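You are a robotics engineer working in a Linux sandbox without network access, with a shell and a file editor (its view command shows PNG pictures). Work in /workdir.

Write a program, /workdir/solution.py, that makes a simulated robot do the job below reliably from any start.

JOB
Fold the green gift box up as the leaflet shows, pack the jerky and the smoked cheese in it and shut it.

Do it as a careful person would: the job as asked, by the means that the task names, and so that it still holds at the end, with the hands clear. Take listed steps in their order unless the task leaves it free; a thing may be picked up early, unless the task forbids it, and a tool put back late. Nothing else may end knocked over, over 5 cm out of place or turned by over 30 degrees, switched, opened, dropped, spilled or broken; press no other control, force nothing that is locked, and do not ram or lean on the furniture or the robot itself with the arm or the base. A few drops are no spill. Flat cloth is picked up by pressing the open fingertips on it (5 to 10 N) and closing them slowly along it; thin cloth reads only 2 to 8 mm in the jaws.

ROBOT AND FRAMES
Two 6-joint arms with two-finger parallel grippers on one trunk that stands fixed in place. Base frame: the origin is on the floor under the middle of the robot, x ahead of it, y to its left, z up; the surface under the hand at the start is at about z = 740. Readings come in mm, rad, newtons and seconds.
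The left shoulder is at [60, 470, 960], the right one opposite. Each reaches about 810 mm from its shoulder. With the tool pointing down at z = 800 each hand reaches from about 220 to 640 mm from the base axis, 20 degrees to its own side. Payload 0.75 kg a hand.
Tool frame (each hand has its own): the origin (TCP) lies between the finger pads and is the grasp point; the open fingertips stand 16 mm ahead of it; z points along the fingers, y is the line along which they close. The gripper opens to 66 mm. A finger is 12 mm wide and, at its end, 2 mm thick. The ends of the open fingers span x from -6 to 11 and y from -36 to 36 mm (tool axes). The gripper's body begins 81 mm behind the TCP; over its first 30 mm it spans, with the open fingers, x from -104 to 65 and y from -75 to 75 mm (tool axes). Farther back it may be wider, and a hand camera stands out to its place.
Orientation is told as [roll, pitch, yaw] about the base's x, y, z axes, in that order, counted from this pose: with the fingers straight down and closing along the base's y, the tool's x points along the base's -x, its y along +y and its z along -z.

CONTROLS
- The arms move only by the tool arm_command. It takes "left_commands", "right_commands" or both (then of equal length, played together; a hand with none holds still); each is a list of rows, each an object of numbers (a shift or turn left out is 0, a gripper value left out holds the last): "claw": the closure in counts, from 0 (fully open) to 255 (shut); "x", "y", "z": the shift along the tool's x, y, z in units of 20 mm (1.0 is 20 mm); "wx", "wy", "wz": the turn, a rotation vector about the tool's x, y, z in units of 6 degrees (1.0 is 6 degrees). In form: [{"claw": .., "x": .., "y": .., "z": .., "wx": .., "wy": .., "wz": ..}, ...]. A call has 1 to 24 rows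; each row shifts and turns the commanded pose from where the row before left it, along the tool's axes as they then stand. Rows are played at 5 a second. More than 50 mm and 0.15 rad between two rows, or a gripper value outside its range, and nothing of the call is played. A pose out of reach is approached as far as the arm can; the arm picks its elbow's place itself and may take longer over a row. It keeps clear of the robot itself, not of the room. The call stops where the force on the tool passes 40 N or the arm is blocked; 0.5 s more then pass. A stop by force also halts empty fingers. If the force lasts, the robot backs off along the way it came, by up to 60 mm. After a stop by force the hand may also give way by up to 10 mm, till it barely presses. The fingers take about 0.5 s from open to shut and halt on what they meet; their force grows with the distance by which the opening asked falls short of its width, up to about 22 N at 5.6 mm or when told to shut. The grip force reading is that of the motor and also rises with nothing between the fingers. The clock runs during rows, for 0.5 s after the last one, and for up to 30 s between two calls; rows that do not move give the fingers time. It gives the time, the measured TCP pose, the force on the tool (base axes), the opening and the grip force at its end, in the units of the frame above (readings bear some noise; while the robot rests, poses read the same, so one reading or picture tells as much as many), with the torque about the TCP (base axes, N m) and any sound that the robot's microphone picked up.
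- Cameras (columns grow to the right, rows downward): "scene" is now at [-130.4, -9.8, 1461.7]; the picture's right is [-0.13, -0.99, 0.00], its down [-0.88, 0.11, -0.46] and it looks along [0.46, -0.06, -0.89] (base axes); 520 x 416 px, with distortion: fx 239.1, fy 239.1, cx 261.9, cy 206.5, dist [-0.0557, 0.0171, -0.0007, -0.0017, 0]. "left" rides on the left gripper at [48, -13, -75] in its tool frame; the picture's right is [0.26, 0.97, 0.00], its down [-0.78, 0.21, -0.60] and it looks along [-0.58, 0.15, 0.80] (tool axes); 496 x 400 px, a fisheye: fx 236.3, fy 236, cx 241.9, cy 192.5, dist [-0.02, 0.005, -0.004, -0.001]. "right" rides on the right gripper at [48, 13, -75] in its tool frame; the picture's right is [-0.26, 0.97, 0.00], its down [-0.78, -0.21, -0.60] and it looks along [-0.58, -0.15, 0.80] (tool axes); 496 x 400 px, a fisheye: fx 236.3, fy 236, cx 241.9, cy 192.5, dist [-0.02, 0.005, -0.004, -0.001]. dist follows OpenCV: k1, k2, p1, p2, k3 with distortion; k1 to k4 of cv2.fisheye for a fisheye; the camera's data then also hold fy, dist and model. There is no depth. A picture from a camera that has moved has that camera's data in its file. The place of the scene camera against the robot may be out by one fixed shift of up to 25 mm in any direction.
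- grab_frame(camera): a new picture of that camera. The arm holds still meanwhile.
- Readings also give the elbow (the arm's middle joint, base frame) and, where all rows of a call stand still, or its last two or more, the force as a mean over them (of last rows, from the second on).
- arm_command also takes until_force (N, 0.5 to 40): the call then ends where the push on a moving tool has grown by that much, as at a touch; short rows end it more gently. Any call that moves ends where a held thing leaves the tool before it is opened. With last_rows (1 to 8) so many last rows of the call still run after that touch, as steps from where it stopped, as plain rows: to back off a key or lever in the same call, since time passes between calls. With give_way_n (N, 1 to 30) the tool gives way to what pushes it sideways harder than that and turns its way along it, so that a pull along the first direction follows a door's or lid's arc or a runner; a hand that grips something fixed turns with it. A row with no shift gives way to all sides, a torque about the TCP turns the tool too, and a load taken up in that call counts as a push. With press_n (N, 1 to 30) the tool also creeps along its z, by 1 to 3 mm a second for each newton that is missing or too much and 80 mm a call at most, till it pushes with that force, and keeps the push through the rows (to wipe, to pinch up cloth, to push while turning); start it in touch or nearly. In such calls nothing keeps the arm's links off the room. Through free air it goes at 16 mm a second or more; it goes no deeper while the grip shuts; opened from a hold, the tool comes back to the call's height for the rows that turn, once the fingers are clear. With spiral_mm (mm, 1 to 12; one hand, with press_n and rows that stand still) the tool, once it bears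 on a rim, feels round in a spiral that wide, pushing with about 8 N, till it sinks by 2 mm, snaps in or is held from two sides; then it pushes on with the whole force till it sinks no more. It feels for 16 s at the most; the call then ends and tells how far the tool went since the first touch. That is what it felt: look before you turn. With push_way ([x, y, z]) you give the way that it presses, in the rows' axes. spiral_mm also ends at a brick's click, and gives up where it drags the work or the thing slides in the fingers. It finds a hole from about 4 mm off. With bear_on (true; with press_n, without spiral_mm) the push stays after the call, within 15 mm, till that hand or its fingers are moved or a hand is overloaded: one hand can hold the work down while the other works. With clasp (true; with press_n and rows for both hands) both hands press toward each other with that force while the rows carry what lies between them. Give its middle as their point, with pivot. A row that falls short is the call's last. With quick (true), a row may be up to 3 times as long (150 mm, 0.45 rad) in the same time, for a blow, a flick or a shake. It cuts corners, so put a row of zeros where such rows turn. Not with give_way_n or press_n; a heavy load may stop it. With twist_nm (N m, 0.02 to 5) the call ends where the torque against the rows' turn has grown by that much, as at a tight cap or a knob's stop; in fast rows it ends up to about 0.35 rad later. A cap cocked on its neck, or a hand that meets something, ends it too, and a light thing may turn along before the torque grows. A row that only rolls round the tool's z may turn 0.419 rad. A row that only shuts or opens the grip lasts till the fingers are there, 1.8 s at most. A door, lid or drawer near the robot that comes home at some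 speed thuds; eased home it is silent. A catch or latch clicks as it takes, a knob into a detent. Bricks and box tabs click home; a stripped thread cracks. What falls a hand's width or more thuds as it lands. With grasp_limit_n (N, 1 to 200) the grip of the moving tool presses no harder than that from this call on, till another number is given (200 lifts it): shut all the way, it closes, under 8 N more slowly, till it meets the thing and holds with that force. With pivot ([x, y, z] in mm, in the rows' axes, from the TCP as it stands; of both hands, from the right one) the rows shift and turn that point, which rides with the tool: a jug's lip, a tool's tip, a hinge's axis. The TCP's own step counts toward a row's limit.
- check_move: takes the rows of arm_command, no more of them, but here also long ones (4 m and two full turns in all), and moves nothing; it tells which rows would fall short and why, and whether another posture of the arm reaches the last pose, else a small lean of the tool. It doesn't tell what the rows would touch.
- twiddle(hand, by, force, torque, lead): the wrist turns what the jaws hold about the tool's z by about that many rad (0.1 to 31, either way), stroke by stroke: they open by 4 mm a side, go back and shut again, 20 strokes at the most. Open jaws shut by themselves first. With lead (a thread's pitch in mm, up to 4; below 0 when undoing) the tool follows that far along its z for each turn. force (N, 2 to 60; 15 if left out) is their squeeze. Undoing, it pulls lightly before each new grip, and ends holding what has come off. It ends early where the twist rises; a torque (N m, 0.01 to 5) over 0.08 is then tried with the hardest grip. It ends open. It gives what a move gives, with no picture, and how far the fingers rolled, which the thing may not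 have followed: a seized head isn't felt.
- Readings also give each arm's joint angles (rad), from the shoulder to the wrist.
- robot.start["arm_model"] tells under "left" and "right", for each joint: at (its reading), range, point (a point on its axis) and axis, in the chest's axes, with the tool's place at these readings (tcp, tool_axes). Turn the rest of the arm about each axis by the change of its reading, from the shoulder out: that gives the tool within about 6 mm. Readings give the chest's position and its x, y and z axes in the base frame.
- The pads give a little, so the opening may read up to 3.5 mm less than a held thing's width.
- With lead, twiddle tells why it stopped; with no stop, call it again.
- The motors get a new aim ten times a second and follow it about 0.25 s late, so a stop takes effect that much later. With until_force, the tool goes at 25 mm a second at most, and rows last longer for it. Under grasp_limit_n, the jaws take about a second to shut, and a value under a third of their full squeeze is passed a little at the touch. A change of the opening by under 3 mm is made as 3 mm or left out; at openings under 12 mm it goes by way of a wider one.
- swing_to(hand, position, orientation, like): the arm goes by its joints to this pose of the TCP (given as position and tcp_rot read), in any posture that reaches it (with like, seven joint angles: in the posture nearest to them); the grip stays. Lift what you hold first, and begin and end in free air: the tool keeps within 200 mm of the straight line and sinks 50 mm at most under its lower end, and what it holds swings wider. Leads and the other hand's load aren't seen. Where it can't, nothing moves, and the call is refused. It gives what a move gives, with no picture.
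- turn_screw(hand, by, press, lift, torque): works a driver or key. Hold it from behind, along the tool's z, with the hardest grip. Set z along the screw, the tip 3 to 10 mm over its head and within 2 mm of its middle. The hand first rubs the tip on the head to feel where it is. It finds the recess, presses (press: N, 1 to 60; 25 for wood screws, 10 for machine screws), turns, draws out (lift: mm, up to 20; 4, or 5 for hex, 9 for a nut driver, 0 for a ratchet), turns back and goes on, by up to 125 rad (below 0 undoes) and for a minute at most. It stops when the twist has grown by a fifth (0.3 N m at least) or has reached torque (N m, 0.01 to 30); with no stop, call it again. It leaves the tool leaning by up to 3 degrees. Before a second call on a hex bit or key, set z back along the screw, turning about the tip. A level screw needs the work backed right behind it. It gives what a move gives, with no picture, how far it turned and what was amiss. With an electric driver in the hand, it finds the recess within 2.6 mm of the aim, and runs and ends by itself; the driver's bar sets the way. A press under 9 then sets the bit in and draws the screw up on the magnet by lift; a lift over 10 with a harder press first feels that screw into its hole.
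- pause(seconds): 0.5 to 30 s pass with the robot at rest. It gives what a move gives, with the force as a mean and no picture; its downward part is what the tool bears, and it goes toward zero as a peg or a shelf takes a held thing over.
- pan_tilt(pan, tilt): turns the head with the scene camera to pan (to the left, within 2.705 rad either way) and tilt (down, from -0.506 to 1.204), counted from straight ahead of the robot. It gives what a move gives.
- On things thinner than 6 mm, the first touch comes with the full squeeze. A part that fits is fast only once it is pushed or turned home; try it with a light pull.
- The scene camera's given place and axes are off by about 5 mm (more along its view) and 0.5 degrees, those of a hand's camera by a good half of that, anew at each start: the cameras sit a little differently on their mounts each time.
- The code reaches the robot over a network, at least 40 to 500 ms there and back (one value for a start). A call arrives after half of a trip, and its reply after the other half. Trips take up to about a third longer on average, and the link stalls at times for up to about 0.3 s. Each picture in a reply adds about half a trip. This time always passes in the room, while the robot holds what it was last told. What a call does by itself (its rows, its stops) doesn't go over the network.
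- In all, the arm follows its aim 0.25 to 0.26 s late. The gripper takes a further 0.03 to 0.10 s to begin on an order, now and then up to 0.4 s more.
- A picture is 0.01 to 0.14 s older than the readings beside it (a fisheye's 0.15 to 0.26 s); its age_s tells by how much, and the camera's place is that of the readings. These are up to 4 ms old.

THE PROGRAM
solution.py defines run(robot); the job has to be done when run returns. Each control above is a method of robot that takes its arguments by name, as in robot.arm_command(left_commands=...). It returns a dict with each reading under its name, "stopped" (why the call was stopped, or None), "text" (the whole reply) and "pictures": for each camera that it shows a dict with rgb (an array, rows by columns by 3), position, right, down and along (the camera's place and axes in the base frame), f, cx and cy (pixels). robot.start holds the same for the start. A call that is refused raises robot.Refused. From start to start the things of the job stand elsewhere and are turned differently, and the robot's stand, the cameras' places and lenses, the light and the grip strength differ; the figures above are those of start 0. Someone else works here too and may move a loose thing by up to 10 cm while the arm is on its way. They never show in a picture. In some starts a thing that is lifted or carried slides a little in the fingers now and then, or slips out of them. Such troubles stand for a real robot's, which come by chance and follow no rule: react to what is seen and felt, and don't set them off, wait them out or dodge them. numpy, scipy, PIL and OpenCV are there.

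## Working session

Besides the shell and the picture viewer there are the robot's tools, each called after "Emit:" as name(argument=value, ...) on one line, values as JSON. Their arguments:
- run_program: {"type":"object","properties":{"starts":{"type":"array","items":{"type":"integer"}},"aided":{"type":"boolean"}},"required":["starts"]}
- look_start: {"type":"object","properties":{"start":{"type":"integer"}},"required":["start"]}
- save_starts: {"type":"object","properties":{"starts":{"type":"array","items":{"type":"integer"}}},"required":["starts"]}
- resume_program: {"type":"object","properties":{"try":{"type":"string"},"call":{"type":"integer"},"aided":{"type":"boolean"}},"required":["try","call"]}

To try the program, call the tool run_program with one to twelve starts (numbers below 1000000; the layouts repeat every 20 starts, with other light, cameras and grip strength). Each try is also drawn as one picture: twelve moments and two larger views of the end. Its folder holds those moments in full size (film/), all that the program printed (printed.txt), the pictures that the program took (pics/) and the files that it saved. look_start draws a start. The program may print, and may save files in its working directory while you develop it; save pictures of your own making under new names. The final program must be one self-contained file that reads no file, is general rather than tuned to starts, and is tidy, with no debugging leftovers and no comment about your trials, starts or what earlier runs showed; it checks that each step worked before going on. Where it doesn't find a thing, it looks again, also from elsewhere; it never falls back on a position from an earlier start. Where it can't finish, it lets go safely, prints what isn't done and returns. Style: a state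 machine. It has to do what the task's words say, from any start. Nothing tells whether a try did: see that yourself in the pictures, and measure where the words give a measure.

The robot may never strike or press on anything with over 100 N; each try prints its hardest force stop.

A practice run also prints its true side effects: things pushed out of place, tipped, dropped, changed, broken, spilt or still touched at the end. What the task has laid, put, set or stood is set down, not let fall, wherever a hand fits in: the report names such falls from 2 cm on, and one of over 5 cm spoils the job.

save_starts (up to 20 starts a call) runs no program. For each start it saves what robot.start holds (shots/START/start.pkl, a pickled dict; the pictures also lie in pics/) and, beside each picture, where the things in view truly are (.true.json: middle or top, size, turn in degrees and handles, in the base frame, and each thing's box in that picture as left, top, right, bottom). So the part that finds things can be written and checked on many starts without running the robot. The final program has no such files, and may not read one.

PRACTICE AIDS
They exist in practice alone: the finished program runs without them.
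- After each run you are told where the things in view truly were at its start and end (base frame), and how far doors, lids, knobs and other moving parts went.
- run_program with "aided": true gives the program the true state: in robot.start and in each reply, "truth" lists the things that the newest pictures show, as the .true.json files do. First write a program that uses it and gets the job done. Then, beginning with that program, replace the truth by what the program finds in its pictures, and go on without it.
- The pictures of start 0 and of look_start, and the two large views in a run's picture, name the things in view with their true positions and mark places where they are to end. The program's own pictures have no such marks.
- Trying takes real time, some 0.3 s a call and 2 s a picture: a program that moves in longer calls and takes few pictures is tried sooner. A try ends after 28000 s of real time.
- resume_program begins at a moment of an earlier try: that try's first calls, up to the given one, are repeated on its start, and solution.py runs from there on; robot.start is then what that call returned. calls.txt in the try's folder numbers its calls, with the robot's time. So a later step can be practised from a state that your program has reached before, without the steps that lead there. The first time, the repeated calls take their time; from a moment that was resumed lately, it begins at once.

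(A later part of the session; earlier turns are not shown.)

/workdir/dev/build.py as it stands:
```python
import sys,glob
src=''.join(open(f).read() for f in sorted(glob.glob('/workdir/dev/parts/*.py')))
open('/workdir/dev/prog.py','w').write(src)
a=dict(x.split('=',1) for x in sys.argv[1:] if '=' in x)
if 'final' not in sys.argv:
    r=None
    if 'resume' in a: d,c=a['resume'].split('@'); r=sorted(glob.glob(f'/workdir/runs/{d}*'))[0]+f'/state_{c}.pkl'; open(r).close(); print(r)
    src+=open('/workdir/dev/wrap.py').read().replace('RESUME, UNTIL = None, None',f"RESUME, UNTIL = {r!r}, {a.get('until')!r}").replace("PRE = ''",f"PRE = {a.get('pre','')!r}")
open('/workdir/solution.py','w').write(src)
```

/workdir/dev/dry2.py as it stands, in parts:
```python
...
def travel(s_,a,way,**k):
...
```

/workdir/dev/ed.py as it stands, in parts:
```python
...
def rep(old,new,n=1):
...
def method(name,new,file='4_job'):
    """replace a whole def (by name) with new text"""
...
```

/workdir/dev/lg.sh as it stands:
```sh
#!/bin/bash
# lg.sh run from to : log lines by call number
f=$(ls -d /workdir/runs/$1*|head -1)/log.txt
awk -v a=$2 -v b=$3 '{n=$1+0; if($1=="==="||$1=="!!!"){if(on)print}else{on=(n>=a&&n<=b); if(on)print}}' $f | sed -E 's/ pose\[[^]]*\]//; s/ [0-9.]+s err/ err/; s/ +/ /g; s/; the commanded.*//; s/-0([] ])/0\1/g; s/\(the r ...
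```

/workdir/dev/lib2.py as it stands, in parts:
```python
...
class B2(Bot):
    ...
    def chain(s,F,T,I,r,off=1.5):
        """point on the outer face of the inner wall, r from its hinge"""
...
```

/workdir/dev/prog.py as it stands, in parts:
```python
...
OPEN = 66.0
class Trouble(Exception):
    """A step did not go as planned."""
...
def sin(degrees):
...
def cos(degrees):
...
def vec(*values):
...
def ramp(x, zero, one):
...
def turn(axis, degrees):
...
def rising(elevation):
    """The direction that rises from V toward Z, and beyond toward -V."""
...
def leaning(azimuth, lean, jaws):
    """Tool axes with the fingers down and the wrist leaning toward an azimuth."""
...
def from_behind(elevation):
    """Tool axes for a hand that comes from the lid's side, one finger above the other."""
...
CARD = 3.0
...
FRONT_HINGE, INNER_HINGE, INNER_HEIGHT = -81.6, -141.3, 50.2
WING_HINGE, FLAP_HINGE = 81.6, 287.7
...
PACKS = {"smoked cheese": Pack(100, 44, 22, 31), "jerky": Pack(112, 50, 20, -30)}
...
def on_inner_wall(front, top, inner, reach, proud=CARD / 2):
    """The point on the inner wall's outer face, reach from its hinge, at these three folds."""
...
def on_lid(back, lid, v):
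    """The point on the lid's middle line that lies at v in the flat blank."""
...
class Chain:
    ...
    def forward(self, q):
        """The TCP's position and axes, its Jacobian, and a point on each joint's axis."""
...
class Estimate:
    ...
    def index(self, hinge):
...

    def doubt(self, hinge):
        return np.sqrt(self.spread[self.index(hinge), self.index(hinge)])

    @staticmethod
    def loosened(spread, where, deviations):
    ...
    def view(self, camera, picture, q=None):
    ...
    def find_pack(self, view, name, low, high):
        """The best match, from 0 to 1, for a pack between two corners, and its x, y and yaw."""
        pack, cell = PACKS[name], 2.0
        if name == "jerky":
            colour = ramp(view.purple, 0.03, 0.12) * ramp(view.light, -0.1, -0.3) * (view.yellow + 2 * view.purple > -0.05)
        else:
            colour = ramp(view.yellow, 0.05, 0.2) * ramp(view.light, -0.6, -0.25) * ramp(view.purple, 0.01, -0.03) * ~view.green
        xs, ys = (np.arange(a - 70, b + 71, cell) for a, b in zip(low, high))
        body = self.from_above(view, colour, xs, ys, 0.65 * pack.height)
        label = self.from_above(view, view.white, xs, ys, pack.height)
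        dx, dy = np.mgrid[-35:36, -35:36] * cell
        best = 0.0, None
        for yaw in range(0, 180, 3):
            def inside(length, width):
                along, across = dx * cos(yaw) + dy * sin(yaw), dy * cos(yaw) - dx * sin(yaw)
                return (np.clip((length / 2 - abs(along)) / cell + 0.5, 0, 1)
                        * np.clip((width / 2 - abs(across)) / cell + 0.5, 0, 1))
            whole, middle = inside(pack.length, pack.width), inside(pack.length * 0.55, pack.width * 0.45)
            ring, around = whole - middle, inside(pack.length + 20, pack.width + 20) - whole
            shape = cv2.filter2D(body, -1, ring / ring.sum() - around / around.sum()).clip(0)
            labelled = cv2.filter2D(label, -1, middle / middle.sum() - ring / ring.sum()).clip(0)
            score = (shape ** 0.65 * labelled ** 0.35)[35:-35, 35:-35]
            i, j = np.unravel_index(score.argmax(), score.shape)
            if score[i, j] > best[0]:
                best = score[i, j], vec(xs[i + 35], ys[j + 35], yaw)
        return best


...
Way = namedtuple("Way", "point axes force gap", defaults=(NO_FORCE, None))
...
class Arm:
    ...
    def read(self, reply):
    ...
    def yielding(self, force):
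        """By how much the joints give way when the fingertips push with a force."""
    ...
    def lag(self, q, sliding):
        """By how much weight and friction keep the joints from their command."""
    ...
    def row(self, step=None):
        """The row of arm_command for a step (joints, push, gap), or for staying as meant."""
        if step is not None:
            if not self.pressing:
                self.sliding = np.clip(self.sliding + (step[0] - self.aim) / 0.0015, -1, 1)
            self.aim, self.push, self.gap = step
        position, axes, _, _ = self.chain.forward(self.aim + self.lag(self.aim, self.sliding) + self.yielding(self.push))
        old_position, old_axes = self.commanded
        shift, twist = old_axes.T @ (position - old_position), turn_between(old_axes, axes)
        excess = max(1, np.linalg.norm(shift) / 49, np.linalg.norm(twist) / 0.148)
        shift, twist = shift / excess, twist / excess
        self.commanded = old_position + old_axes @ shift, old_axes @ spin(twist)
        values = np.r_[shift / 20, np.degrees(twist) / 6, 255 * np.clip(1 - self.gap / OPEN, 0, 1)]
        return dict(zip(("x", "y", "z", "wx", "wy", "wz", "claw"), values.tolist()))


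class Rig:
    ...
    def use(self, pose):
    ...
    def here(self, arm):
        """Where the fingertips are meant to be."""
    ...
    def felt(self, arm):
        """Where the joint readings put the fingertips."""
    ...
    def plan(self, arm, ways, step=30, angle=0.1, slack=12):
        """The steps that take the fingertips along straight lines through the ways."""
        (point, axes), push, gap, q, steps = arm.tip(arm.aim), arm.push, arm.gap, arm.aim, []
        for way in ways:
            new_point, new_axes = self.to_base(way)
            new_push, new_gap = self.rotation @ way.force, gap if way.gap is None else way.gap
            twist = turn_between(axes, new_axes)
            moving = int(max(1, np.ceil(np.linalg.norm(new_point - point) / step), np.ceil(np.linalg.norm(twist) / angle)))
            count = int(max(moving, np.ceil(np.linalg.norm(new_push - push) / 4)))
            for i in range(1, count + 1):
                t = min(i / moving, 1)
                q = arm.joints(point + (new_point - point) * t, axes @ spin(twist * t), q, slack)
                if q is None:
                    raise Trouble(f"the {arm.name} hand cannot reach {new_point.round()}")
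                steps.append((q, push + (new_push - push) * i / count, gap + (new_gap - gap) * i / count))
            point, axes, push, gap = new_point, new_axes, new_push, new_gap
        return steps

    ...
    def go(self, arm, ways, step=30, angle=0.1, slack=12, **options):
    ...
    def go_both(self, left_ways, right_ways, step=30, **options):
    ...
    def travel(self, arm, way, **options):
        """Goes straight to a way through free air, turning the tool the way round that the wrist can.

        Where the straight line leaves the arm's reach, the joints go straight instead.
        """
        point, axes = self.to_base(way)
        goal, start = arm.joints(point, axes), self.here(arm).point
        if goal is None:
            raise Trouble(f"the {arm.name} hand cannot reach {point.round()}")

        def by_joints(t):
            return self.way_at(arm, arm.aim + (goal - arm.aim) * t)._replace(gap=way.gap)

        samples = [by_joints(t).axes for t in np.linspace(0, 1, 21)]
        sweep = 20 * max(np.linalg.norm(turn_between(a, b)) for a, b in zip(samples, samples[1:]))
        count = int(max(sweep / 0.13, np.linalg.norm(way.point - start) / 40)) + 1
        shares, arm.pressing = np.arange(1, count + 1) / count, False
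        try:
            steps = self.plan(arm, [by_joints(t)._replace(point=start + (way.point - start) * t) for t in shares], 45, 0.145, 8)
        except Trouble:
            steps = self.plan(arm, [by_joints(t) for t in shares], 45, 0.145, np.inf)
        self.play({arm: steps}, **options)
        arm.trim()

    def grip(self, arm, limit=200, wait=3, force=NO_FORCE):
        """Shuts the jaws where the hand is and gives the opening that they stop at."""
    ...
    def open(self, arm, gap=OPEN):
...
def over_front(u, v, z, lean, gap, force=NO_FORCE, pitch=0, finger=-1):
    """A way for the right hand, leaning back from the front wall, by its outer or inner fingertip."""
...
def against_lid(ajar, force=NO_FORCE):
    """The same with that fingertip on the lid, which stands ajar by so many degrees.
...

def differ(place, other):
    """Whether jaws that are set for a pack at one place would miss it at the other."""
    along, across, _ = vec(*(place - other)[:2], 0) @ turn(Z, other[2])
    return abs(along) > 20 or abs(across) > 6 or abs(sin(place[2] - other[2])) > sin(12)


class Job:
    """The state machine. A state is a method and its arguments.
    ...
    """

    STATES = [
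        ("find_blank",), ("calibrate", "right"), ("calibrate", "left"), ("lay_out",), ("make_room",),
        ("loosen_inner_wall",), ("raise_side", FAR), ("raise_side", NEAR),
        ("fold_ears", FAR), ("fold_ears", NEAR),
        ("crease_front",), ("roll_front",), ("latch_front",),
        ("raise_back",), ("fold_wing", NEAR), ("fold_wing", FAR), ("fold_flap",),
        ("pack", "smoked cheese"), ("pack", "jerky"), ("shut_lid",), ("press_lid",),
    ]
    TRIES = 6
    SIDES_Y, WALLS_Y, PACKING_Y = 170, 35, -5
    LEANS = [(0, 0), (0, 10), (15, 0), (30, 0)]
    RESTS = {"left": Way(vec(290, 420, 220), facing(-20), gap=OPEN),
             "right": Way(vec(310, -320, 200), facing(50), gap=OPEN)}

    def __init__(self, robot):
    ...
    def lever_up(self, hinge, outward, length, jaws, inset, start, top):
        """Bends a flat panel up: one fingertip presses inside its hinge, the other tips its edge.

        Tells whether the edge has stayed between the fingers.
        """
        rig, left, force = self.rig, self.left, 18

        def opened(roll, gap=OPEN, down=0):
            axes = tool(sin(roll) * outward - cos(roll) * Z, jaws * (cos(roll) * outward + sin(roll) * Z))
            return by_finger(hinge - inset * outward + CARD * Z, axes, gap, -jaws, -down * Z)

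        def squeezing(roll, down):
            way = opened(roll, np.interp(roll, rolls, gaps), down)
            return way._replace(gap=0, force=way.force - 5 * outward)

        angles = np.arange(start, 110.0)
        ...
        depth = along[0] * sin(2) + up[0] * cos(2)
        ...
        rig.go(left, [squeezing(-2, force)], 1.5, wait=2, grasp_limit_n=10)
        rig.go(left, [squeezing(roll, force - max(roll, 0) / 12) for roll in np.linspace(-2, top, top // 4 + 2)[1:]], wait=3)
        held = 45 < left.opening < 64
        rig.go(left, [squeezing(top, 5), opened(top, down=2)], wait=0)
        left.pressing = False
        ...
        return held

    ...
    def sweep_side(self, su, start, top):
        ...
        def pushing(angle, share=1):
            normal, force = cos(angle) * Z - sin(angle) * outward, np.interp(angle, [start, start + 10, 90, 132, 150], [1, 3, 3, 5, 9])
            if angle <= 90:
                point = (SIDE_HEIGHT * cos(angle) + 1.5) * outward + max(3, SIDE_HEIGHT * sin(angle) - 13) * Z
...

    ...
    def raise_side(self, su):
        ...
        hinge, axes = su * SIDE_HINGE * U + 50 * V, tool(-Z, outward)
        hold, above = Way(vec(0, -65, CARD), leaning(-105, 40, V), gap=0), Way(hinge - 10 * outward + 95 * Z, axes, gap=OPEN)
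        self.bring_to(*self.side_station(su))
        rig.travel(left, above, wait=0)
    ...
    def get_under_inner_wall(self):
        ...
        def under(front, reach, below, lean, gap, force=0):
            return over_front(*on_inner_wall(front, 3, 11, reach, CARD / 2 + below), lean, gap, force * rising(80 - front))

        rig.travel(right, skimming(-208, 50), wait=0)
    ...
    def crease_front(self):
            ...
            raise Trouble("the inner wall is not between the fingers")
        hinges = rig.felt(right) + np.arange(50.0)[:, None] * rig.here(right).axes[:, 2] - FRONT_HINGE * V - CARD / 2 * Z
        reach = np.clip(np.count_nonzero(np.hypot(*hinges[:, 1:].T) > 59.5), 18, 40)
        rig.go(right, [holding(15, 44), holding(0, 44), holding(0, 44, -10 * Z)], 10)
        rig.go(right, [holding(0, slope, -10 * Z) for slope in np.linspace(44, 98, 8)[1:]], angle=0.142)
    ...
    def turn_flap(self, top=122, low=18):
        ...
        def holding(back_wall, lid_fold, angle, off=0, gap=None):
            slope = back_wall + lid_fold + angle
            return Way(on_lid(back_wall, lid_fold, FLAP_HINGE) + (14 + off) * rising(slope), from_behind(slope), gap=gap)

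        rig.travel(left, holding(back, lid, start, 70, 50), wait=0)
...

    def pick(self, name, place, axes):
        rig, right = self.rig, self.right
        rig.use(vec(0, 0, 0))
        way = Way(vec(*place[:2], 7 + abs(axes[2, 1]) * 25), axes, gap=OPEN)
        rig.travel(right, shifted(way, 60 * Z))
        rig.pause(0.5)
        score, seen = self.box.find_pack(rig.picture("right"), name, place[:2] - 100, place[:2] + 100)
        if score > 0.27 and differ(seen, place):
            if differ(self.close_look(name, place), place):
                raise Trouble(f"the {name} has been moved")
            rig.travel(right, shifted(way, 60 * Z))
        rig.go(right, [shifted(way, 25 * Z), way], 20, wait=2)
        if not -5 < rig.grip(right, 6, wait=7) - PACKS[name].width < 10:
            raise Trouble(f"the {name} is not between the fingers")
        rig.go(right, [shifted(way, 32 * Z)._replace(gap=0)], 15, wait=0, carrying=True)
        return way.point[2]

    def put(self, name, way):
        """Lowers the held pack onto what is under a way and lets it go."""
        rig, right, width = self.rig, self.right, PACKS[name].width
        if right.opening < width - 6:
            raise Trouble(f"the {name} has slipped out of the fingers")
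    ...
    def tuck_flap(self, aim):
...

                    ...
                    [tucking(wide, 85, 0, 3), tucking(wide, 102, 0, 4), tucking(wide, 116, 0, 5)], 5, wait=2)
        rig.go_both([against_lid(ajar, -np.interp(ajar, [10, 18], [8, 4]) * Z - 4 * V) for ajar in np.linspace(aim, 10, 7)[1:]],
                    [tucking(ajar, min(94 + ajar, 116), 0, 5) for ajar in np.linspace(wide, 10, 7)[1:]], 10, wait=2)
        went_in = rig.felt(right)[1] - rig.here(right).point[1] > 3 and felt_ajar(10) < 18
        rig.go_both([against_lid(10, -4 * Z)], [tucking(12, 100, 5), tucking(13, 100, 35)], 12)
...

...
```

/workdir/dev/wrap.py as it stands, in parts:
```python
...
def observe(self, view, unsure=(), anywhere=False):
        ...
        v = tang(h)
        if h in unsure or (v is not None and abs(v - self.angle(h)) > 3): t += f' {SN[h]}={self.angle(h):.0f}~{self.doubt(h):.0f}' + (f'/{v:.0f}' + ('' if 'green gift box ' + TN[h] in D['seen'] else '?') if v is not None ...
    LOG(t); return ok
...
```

```bash
cd /workdir; dev/lg.sh 071_start66 91 131 200; grep -h "pick:" runs/071_*/log.txt | awk '{print $2,$3,$4,$5,$6,$7,$8,$9,$10,$11,$12}' | grep "o66" | grep " [0-9]\] e\| [12][0-9]\] e" | head -50
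```

```text
 91 LOOK scene True n259 s0.96 err[ 3. -2. 0.6]
=== make_room () call 91 t=196
 92 rest:966 r[310 -320 200] e[0 0 0] F[8 2 0] o66 box[382 163 2 -2 0]
 93 PACK scene smoked cheese 0.42 [ 640. -162. 45.] err[13. -1.] 7
 94 rest:966 r[309 -320 201] e[-1 0 1] F[8 4 0] o66 box[382 163 2 -2 0]
 95 PACK scene jerky 0.74 [ 476. -142. 15.] err[10. -1.] 1
 96 rest:966 r[308 -320 201] e[-2 0 1] F[3 2 -1] o66 box[382 163 2 -2 0]
 98 close_look:1605 r[421 -187 75] e[0 -2 0] F[-7 -8 3] o66 box[382 163 2 -2 0]
100 PACK right jerky 0.85 [ 472. -142. 15.] err[ 6. -1.] 1
101 pick:1622 r[473 -143 66] e[1 -1 -1] F[-10 -9 2] o66 box[382 163 2 -2 0]
102 pick:1623 r[472 -142 7] e[0 0 0] F[3 1 3] o66 box[382 163 2 -2 0]
103 pick:1624 r[468 -143 4] e[-4 -1 -3] F[-5 -6 2] o0 box[382 163 2 -2 0]
!!! TROUBLE the jerky is not between the fingers
104 draw_back:952 r[472 -141 36] e[0 1 -1] F[0 0 -5] o0 box[382 163 2 -2 0]
105 draw_back:953 r[472 -142 107] e[0 0 0] F[0 0 -5] o0 box[382 163 2 -2 0]
106 let_go:943 box[382 163 2 -2 0]
107 rest:965 r[466 -145 108] e[-1 0 -2] F[5 4 -3] o0 box[382 163 2 -2 0]
108 rest:966 r[310 -317 198] e[0 3 -2] F[6 5 0] o66 box[382 163 2 -2 0]
109 draw_back:956 l[-103 256 221] e[-2 0 1] F[3 -2 1] o66 box[-3 2 2 -1 0]
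110 let_go:943 box[-3 2 2 -1 0]
111 rest:966 l[289 420 219] e[-1 0 -1] F[-1 -2 2] o66 box[382 163 2 -2 0]
=== make_room () call 111 t=242
112 rest:966 r[308 -320 198] e[-2 0 -2] F[5 5 -1] o66 box[382 163 2 -2 0]
113 PACK scene smoked cheese 0.45 [ 642. -162. 39.] err[15. -1.] 1
114 rest:966 r[308 -321 198] e[-2 -1 -2] F[3 3 -1] o66 box[382 163 2 -2 0]
115 PACK scene jerky 0.71 [ 564. -104. 15.] err[10. -2.] 0
116 rest:966 r[308 -322 198] e[-2 -2 -2] F[0 2 -3] o66 box[382 163 2 -2 0]
118 close_look:1605 r[509 -147 73] e[1 -2 -2] F[-13 -10 1] o66 box[382 163 2 -2 0]
120 PACK right jerky 0.86 [ 558. -106. 15.] err[ 4. -4.] 0
121 pick:1622 r[557 -107 67] e[-1 -1 0] F[-10 -8 2] o66 box[382 163 2 -2 0]
122 pick:1623 r[558 -106 5] e[0 0 -2] F[-2 -3 2] o66 box[382 163 2 -2 0]
123 pick:1624 r[558 -106 4] e[0 0 -3] F[-5 -3 4] o50 box[382 163 2 -2 0]
124 pick:1626 r[557 -106 36] e[-1 0 -3] F[-1 0 -7] o50 box[382 163 2 -2 0]
125 set_aside:1704 r[540 -160 38] e[0 0 -2] F[14 8 -6] o50 box[382 163 2 -2 0]
126 put:1634 r[540 -160 26] e[0 0 1] F[2 1 2] o50 box[382 163 2 -2 0]
127 put:1635 r[538 -162 5] e[-2 -2 -3] F[0 1 3] o50 box[382 163 2 -2 0]
128 put:1636 r[538 -162 5] e[-2 -2 -3] F[-5 -3 3] o59 box[382 163 2 -2 0]
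129 put:1637 r[542 -162 91] e[2 -2 -1] F[0 0 -6] o59 box[382 163 2 -2 0]
130 rest:965 r[542 -162 111] e[2 -2 1] F[0 0 -5] o59 box[382 163 2 -2 0]
131 rest:966 r[313 -320 202] e[3 0 2] F[8 2 0] o66 box[382 163 2 -2 0]
=== loosen_inner_wall () call 131 t=284
pick:1623 r[471 -227 8] e[-1 -1 1] F[0 -1 3] o66
pick:1623 r[393 -311 20] e[5 1 13] F[-3 -4 25] o66
pick:1623 r[320 -324 5] e[0 2 -2] F[2 0 2] o66
pick:1623 r[323 -221 7] e[-1 1 -0] F[2 2 3] o66
pick:1623 r[373 -296 8] e[-1 0 1] F[3 1 3] o66
pick:1623 r[519 -198 6] e[-1 0 -1] F[1 1 3] o66
pick:1623 r[327 -174 8] e[-1 2 1] F[2 2 2] o66
pick:1623 r[608 -150 8] e[0 0 1] F[-12 -9 5] o66
pick:1623 r[538 -339 9] e[0 1 2] F[2 0 3] o66
pick:1623 r[451 -252 8] e[-1 0 1] F[1 2 2] o66
pick:1623 r[447 -237 7] e[-1 -1 -0] F[1 -1 3] o66
pick:1623 r[322 -256 7] e[0 0 -0] F[1 0 3] o66
pick:1623 r[460 -266 7] e[-2 0 -0] F[1 0 3] o66
pick:1623 r[347 -325 9] e[-1 1 2] F[0 0 3] o66
pick:1623 r[376 -199 6] e[-2 -1 -1] F[-1 -2 4] o66
pick:1623 r[382 -124 7] e[0 0 -0] F[2 0 3] o66
pick:1623 r[436 -266 8] e[0 0 1] F[1 0 3] o66
pick:1623 r[512 -174 8] e[0 0 1] F[1 0 3] o66
pick:1623 r[472 -142 7] e[0 0 0] F[3 1 3] o66
pick:1623 r[558 -106 5] e[0 0 -2] F[-2 -3 2] o66
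pick:1623 r[635 -165 10] e[3 1 3] F[-3 0 3] o66
pick:1623 r[543 -301 7] e[1 0 -0] F[2 1 3] o66
pick:1623 r[540 -162 7] e[0 2 -0] F[3 1 3] o66
pick:1623 r[424 -138 4] e[0 0 -3] F[-2 -2 3] o66
pick:1623 r[550 -161 13] e[0 -1 1] F[-2 -1 4] o66
pick:1623 r[400 -164 6] e[-3 -2 -1] F[-2 -3 3] o66
pick:1623 r[482 -237 5] e[0 1 -2] F[-3 -1 3] o66
pick:1623 r[395 -181 9] e[-1 1 2] F[2 0 4] o66
pick:1623 r[539 -144 8] e[-1 -2 1] F[2 2 4] o66
pick:1623 r[507 -142 5] e[-1 3 -2] F[-2 -1 4] o66
pick:1623 r[449 -267 8] e[-1 1 1] F[2 1 4] o66
pick:1623 r[272 -213 12] e[-2 3 1] F[2 1 2] o66
pick:1623 r[492 -276 10] e[-2 2 3] F[2 0 3] o66
pick:1623 r[316 -294 7] e[-2 0 -0] F[1 1 4] o66
pick:1623 r[270 -293 12] e[0 -1 0] F[2 0 4] o66
pick:1623 r[303 -324 7] e[-1 0 0] F[0 0 4] o66
pick:1623 r[446 -300 7] e[0 0 0] F[2 0 3] o66
pick:1623 r[376 -132 7] e[0 0 -0] F[1 1 3] o66
pick:1623 r[520 -261 7] e[0 -1 0] F[1 0 2] o66
pick:1623 r[420 -314 7] e[0 0 0] F[1 1 3] o66
pick:1623 r[560 -244 7] e[0 0 0] F[1 2 3] o66
pick:1623 r[394 -368 7] e[-2 0 0] F[-1 -1 3] o66
```

```bash
cd /workdir; cat dev/ed.py; echo; awk 'length>120{print FILENAME": "FNR": "length}' dev/parts/*.py; python3 -m pyflakes dev/prog.py 2>&1 | head; python3 - <<'E'
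import ast,re
s=open('/workdir/dev/prog.py').read()
t=ast.parse(s)
names=set()
for n in ast.walk(t):
    if isinstance(n,(ast.FunctionDef,ast.ClassDef)): names.add(n.name)
    elif isinstance(n,ast.Name) and isinstance(n.ctx,ast.Store): names.add(n.id)
    elif isinstance(n,ast.Attribute) and isinstance(n.ctx,ast.Store): names.add(n.attr)
    elif isinstance(n,ast.arg): names.add(n.arg)
print([n for n in names if len(re.findall(r'\b'+re.escape(n)+r'\b',s))<2])
# unused locals / args
for f in ast.walk(t):
    if isinstance(f,ast.FunctionDef):
        st={n.id for n in ast.walk(f) if isinstance(n,ast.Name) and isinstance(n.ctx,ast.Store)}|{a.arg for a in f.args.args}
        ld={n.id for n in ast.walk(f) if isinstance(n,ast.Name) and isinstance(n.ctx,ast.Load)}
        u=st-ld-{'_','self'}
        if u: print(f.name,u)
E
```

```text
import glob
def rep(old,new,n=1):
    hits=[f for f in glob.glob('/workdir/dev/parts/*.py')+['/workdir/dev/wrap.py'] if old in open(f).read()]
    assert len(hits)==1,(hits,old[:70]); s=open(hits[0]).read(); assert n==0 or s.count(old)==n,(s.count(old),old[:70])
    open(hits[0],'w').write(s.replace(old,new))
def method(name,new,file='4_job'):
    """replace a whole def (by name) with new text"""
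    import re
    p=f'/workdir/dev/parts/{file}.py'; s=open(p).read(); m=re.search(rf'^( {{0,4}})def {name}\(',s,re.M); ind=len(m.group(1))
    e=re.compile(rf'\n\n+(?= {{0,{ind}}}\S)').search(s,m.end()); end=e.start() if e else len(s.rstrip())
    open(p,'w').write(s[:m.start()]+new.strip('\n')+s[end:])
dev/parts/2_vision.py: 336: 123
dev/parts/2_vision.py: 338: 128
dev/parts/3_motion.py: 83: 121
dev/parts/3_motion.py: 148: 123
dev/parts/3_motion.py: 213: 128
dev/parts/4_job.py: 332: 125
dev/parts/4_job.py: 364: 135
dev/parts/4_job.py: 381: 125
dev/parts/4_job.py: 476: 123
dev/parts/4_job.py: 503: 121
dev/parts/4_job.py: 696: 121
dev/parts/4_job.py: 960: 128
python3.13: No module named pyflakes
['doubt']
is_handy {'name'}
```

View /workdir/start0/pics/000_scene.png

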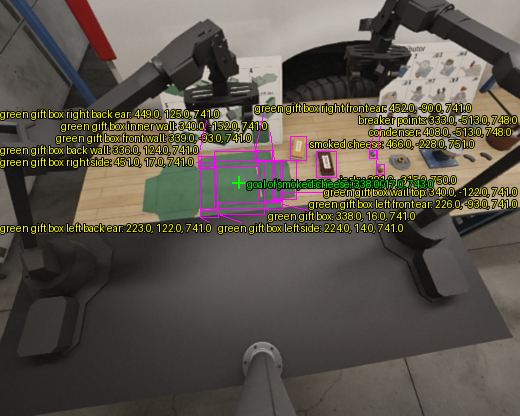

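```bash
cd /workdir; grep -h "PACK right" runs/071_*/log.txt | awk '$5+0<0.3 || $6+0<0.3' | head -0; for f in runs/071_*/log.txt; do awk '/=== pack/{p=1} p&&/LOOK right/{getline a; getline b; split(a,x," "); split(b,y," "); printf "c%s j%s | ", x[6], y[5]} /=== shut_lid/{exit}' $f; echo; done
```

```text
c0.00 j0.00 | c0.80 j0.02 | c0.80 j0.02 | c0.81 j0.02 | c0.80 j0.74 | 
c0.00 j0.00 | c0.82 j0.03 | c0.82 j0.02 | c0.82 j0.81 | 
c0.00 j0.00 | c0.81 j0.02 | c0.81 j0.02 | c0.81 j0.77 | 
c0.00 j0.00 | c0.78 j0.01 | c0.78 j0.01 | c0.78 j0.81 | 
c0.00 j0.00 | c0.76 j0.02 | c0.76 j0.01 | c0.76 j0.80 | 
c0.00 j0.00 | c0.74 j0.02 | c0.74 j0.02 | c0.75 j0.87 | 
c0.00 j0.00 | c0.77 j0.02 | c0.77 j0.01 | c0.78 j0.83 | 
c0.00 j0.00 | c0.80 j0.01 | c0.80 j0.01 | c0.78 j0.84 | 
c0.00 j0.00 | c0.79 j0.02 | c0.79 j0.02 | c0.79 j0.84 | 
c0.00 j0.00 | c0.79 j0.02 | c0.79 j0.02 | c0.79 j0.86 | 
c0.00 j0.00 | c0.79 j0.00 | c0.79 j0.00 | c0.80 j0.86 | 
c0.00 j0.00 | c0.80 j0.02 | c0.80 j0.02 | c0.79 j0.86 | 
```

```bash
cd /workdir/dev; cp -r parts /tmp/parts_071; python3 - <<'E'
from ed import *
method('pick','''
    def pick(self, name, place, axes):
        """Takes a pack up gently and gives the height at which the fingertips took it."""
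        rig, right, pack = self.rig, self.right, PACKS[name]

        def at(z):
            return Way(vec(*place[:2], z + abs(axes[2, 1]) * 25), axes, gap=OPEN)

        rig.use(vec(0, 0, 0))
        rig.travel(right, at(67))
        rig.go(right, [at(32), at(pack.height + 1)], 20, wait=2)
        level = rig.felt(right)[2]
        rig.go(right, [at(pack.height - 7)], 4, wait=2)
        if level - rig.felt(right)[2] < 3.5:
            raise Trouble(f"a finger has come down on the {name}")
        rig.go(right, [at(7)], wait=2)
        if not -5 < rig.grip(right, 6, wait=7) - pack.width < 10:
            raise Trouble(f"the {name} is not between the fingers")
        rig.go(right, [at(39)._replace(gap=0)], 15, wait=0, carrying=True)
        return at(7).point[2]
''')
rep('''def differ(place, other):
    """Whether jaws that are set for a pack at one place would miss it at the other."""
    along, across, _ = vec(*(place - other)[:2], 0) @ turn(Z, other[2])
    return abs(along) > 20 or abs(across) > 6 or abs(sin(place[2] - other[2])) > sin(12)


''','')
rep('("pack", "smoked cheese"), ("pack", "jerky")','("pack", "jerky"), ("pack", "smoked cheese")')
rep('''    def doubt(self, hinge):
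        return np.sqrt(self.spread[self.index(hinge), self.index(hinge)])

''','')
rep("{self.doubt(h):.0f}","{np.sqrt(self.spread[self.index(h), self.index(h)]):.0f}")
rep('''            colour = ramp(view.purple, 0.03, 0.12) * ramp(view.light, -0.1, -0.3) * (view.yellow + 2 * view.purple > -0.05)
''','''            colour = (ramp(view.purple, 0.03, 0.12) * ramp(view.light, -0.1, -0.3)
                      * (view.yellow + 2 * view.purple > -0.05))
''')
rep('''            colour = ramp(view.yellow, 0.05, 0.2) * ramp(view.light, -0.6, -0.25) * ramp(view.purple, 0.01, -0.03) * ~view.green
''','''            colour = (ramp(view.yellow, 0.05, 0.2) * ramp(view.light, -0.6, -0.25)
                      * ramp(view.purple, 0.01, -0.03) * ~view.green)
''')
rep('''        position, axes, _, _ = self.chain.forward(self.aim + self.lag(self.aim, self.sliding) + self.yielding(self.push))
''','''        lead = self.lag(self.aim, self.sliding) + self.yielding(self.push)
        position, axes, _, _ = self.chain.forward(self.aim + lead)
''')
rep('''            moving = int(max(1, np.ceil(np.linalg.norm(new_point - point) / step), np.ceil(np.linalg.norm(twist) / angle)))
''','''            moving = int(np.ceil(max(1, np.linalg.norm(new_point - point) / step, np.linalg.norm(twist) / angle)))
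''')
rep('''        try:
            steps = self.plan(arm, [by_joints(t)._replace(point=start + (way.point - start) * t) for t in shares], 45, 0.145, 8)
''','''        straight = [by_joints(t)._replace(point=start + (way.point - start) * t) for t in shares]
        try:
            steps = self.plan(arm, straight, 45, 0.145, 8)
''')
rep('''        rig.go(left, [squeezing(roll, force - max(roll, 0) / 12) for roll in np.linspace(-2, top, top // 4 + 2)[1:]], wait=3)
''','''        rig.go(left, [squeezing(roll, force - max(roll, 0) / 12)
                      for roll in np.linspace(-2, top, top // 4 + 2)[1:]], wait=3)
''')
rep('''            normal, force = cos(angle) * Z - sin(angle) * outward, np.interp(angle, [start, start + 10, 90, 132, 150], [1, 3, 3, 5, 9])
''','''            normal = cos(angle) * Z - sin(angle) * outward
            force = np.interp(angle, [start, start + 10, 90, 132, 150], [1, 3, 3, 5, 9])
''')
rep('''        hold, above = Way(vec(0, -65, CARD), leaning(-105, 40, V), gap=0), Way(hinge - 10 * outward + 95 * Z, axes, gap=OPEN)
''','''        hold = Way(vec(0, -65, CARD), leaning(-105, 40, V), gap=0)
        above = Way(hinge - 10 * outward + 95 * Z, axes, gap=OPEN)
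''')
rep('''            return over_front(*on_inner_wall(front, 3, 11, reach, CARD / 2 + below), lean, gap, force * rising(80 - front))
''','''            point = on_inner_wall(front, 3, 11, reach, CARD / 2 + below)
            return over_front(*point, lean, gap, force * rising(80 - front))
''')
rep('''        hinges = rig.felt(right) + np.arange(50.0)[:, None] * rig.here(right).axes[:, 2] - FRONT_HINGE * V - CARD / 2 * Z
        reach = np.clip(np.count_nonzero(np.hypot(*hinges[:, 1:].T) > 59.5), 18, 40)
''','''        ahead = rig.felt(right) + np.arange(50.0)[:, None] * rig.here(right).axes[:, 2]
        from_hinge = np.hypot(ahead[:, 1] - FRONT_HINGE, ahead[:, 2] - CARD / 2)
        reach = np.clip(np.count_nonzero(from_hinge > 59.5), 18, 40)
''')
rep('''            return Way(on_lid(back_wall, lid_fold, FLAP_HINGE) + (14 + off) * rising(slope), from_behind(slope), gap=gap)
''','''            point = on_lid(back_wall, lid_fold, FLAP_HINGE) + (14 + off) * rising(slope)
            return Way(point, from_behind(slope), gap=gap)
''')
rep('''        rig.go_both([against_lid(ajar, -np.interp(ajar, [10, 18], [8, 4]) * Z - 4 * V) for ajar in np.linspace(aim, 10, 7)[1:]],
''','''        rig.go_both([against_lid(ajar, -np.interp(ajar, [10, 18], [8, 4]) * Z - 4 * V)
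                     for ajar in np.linspace(aim, 10, 7)[1:]],
''')
E
awk 'length>120{print FILENAME": "FNR": "length}' parts/*.py; cd ..; python3 dev/build.py && timeout 550 python3 dev/dry2.py 6 540 2>&1 | tail -15
```

```text
420 pick:1642 set_aside:1719 pack:1756 {'leaflet': -43}
421 set_aside:1720 pack:1756 {'leaflet': -20}
   put smoked cheese [ 627. -161. -142.] -> [ 540. -160.  263.]
428 pick:1633 pack:1762 {'leaflet': -18}
429 pick:1634 pack:1762 {'leaflet': -26}
430 pick:1636 pack:1762 {'leaflet': -29}
431 pick:1639 pack:1762 {'leaflet': -31}
432 pick:1640 pack:1762 {'leaflet': -31}
433 pick:1642 pack:1762 {'leaflet': -28}
434 pack:1768 {'leaflet': -15}
435 pack:1769 {'leaflet': -4}
   put smoked cheese [ 540. -160.  263.] -> [399.   1. 270.]
465 rest:967 shut_lid:1872 {'box': 0}
The box is folded, packed and shut.
calls 489 seconds 800.5 pictures 70
```

```bash
cd /workdir; python3 dev/build.py final; python3 -c "import solution; print('ok')"; grep -n "truth\|open(\|pickle\|import " solution.py; wc -l solution.py; cp solution.py /tmp/solution_A.py
```

```text
ok
12:import re
13:from collections import Counter, namedtuple
14:from itertools import product
16:import cv2
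17:import numpy as np
18:from scipy.ndimage import map_coordinates
19:from scipy.spatial import cKDTree
20:from scipy.spatial.transform import Rotation
807:    def open(self, arm, gap=OPEN):
957:        rig.open(arm, gap)
1103:        rig.open(left, 50)
1267:        rig.open(left, 30)
1355:        rig.open(right, 27)
1426:            rig.open(right, 40)
1449:        self.rig.open(self.right, 24)
1518:        rig.open(left, 24)
1551:        rig.open(left, 24)
1652:        rig.open(right, width + 9)
1899 solution.py
```

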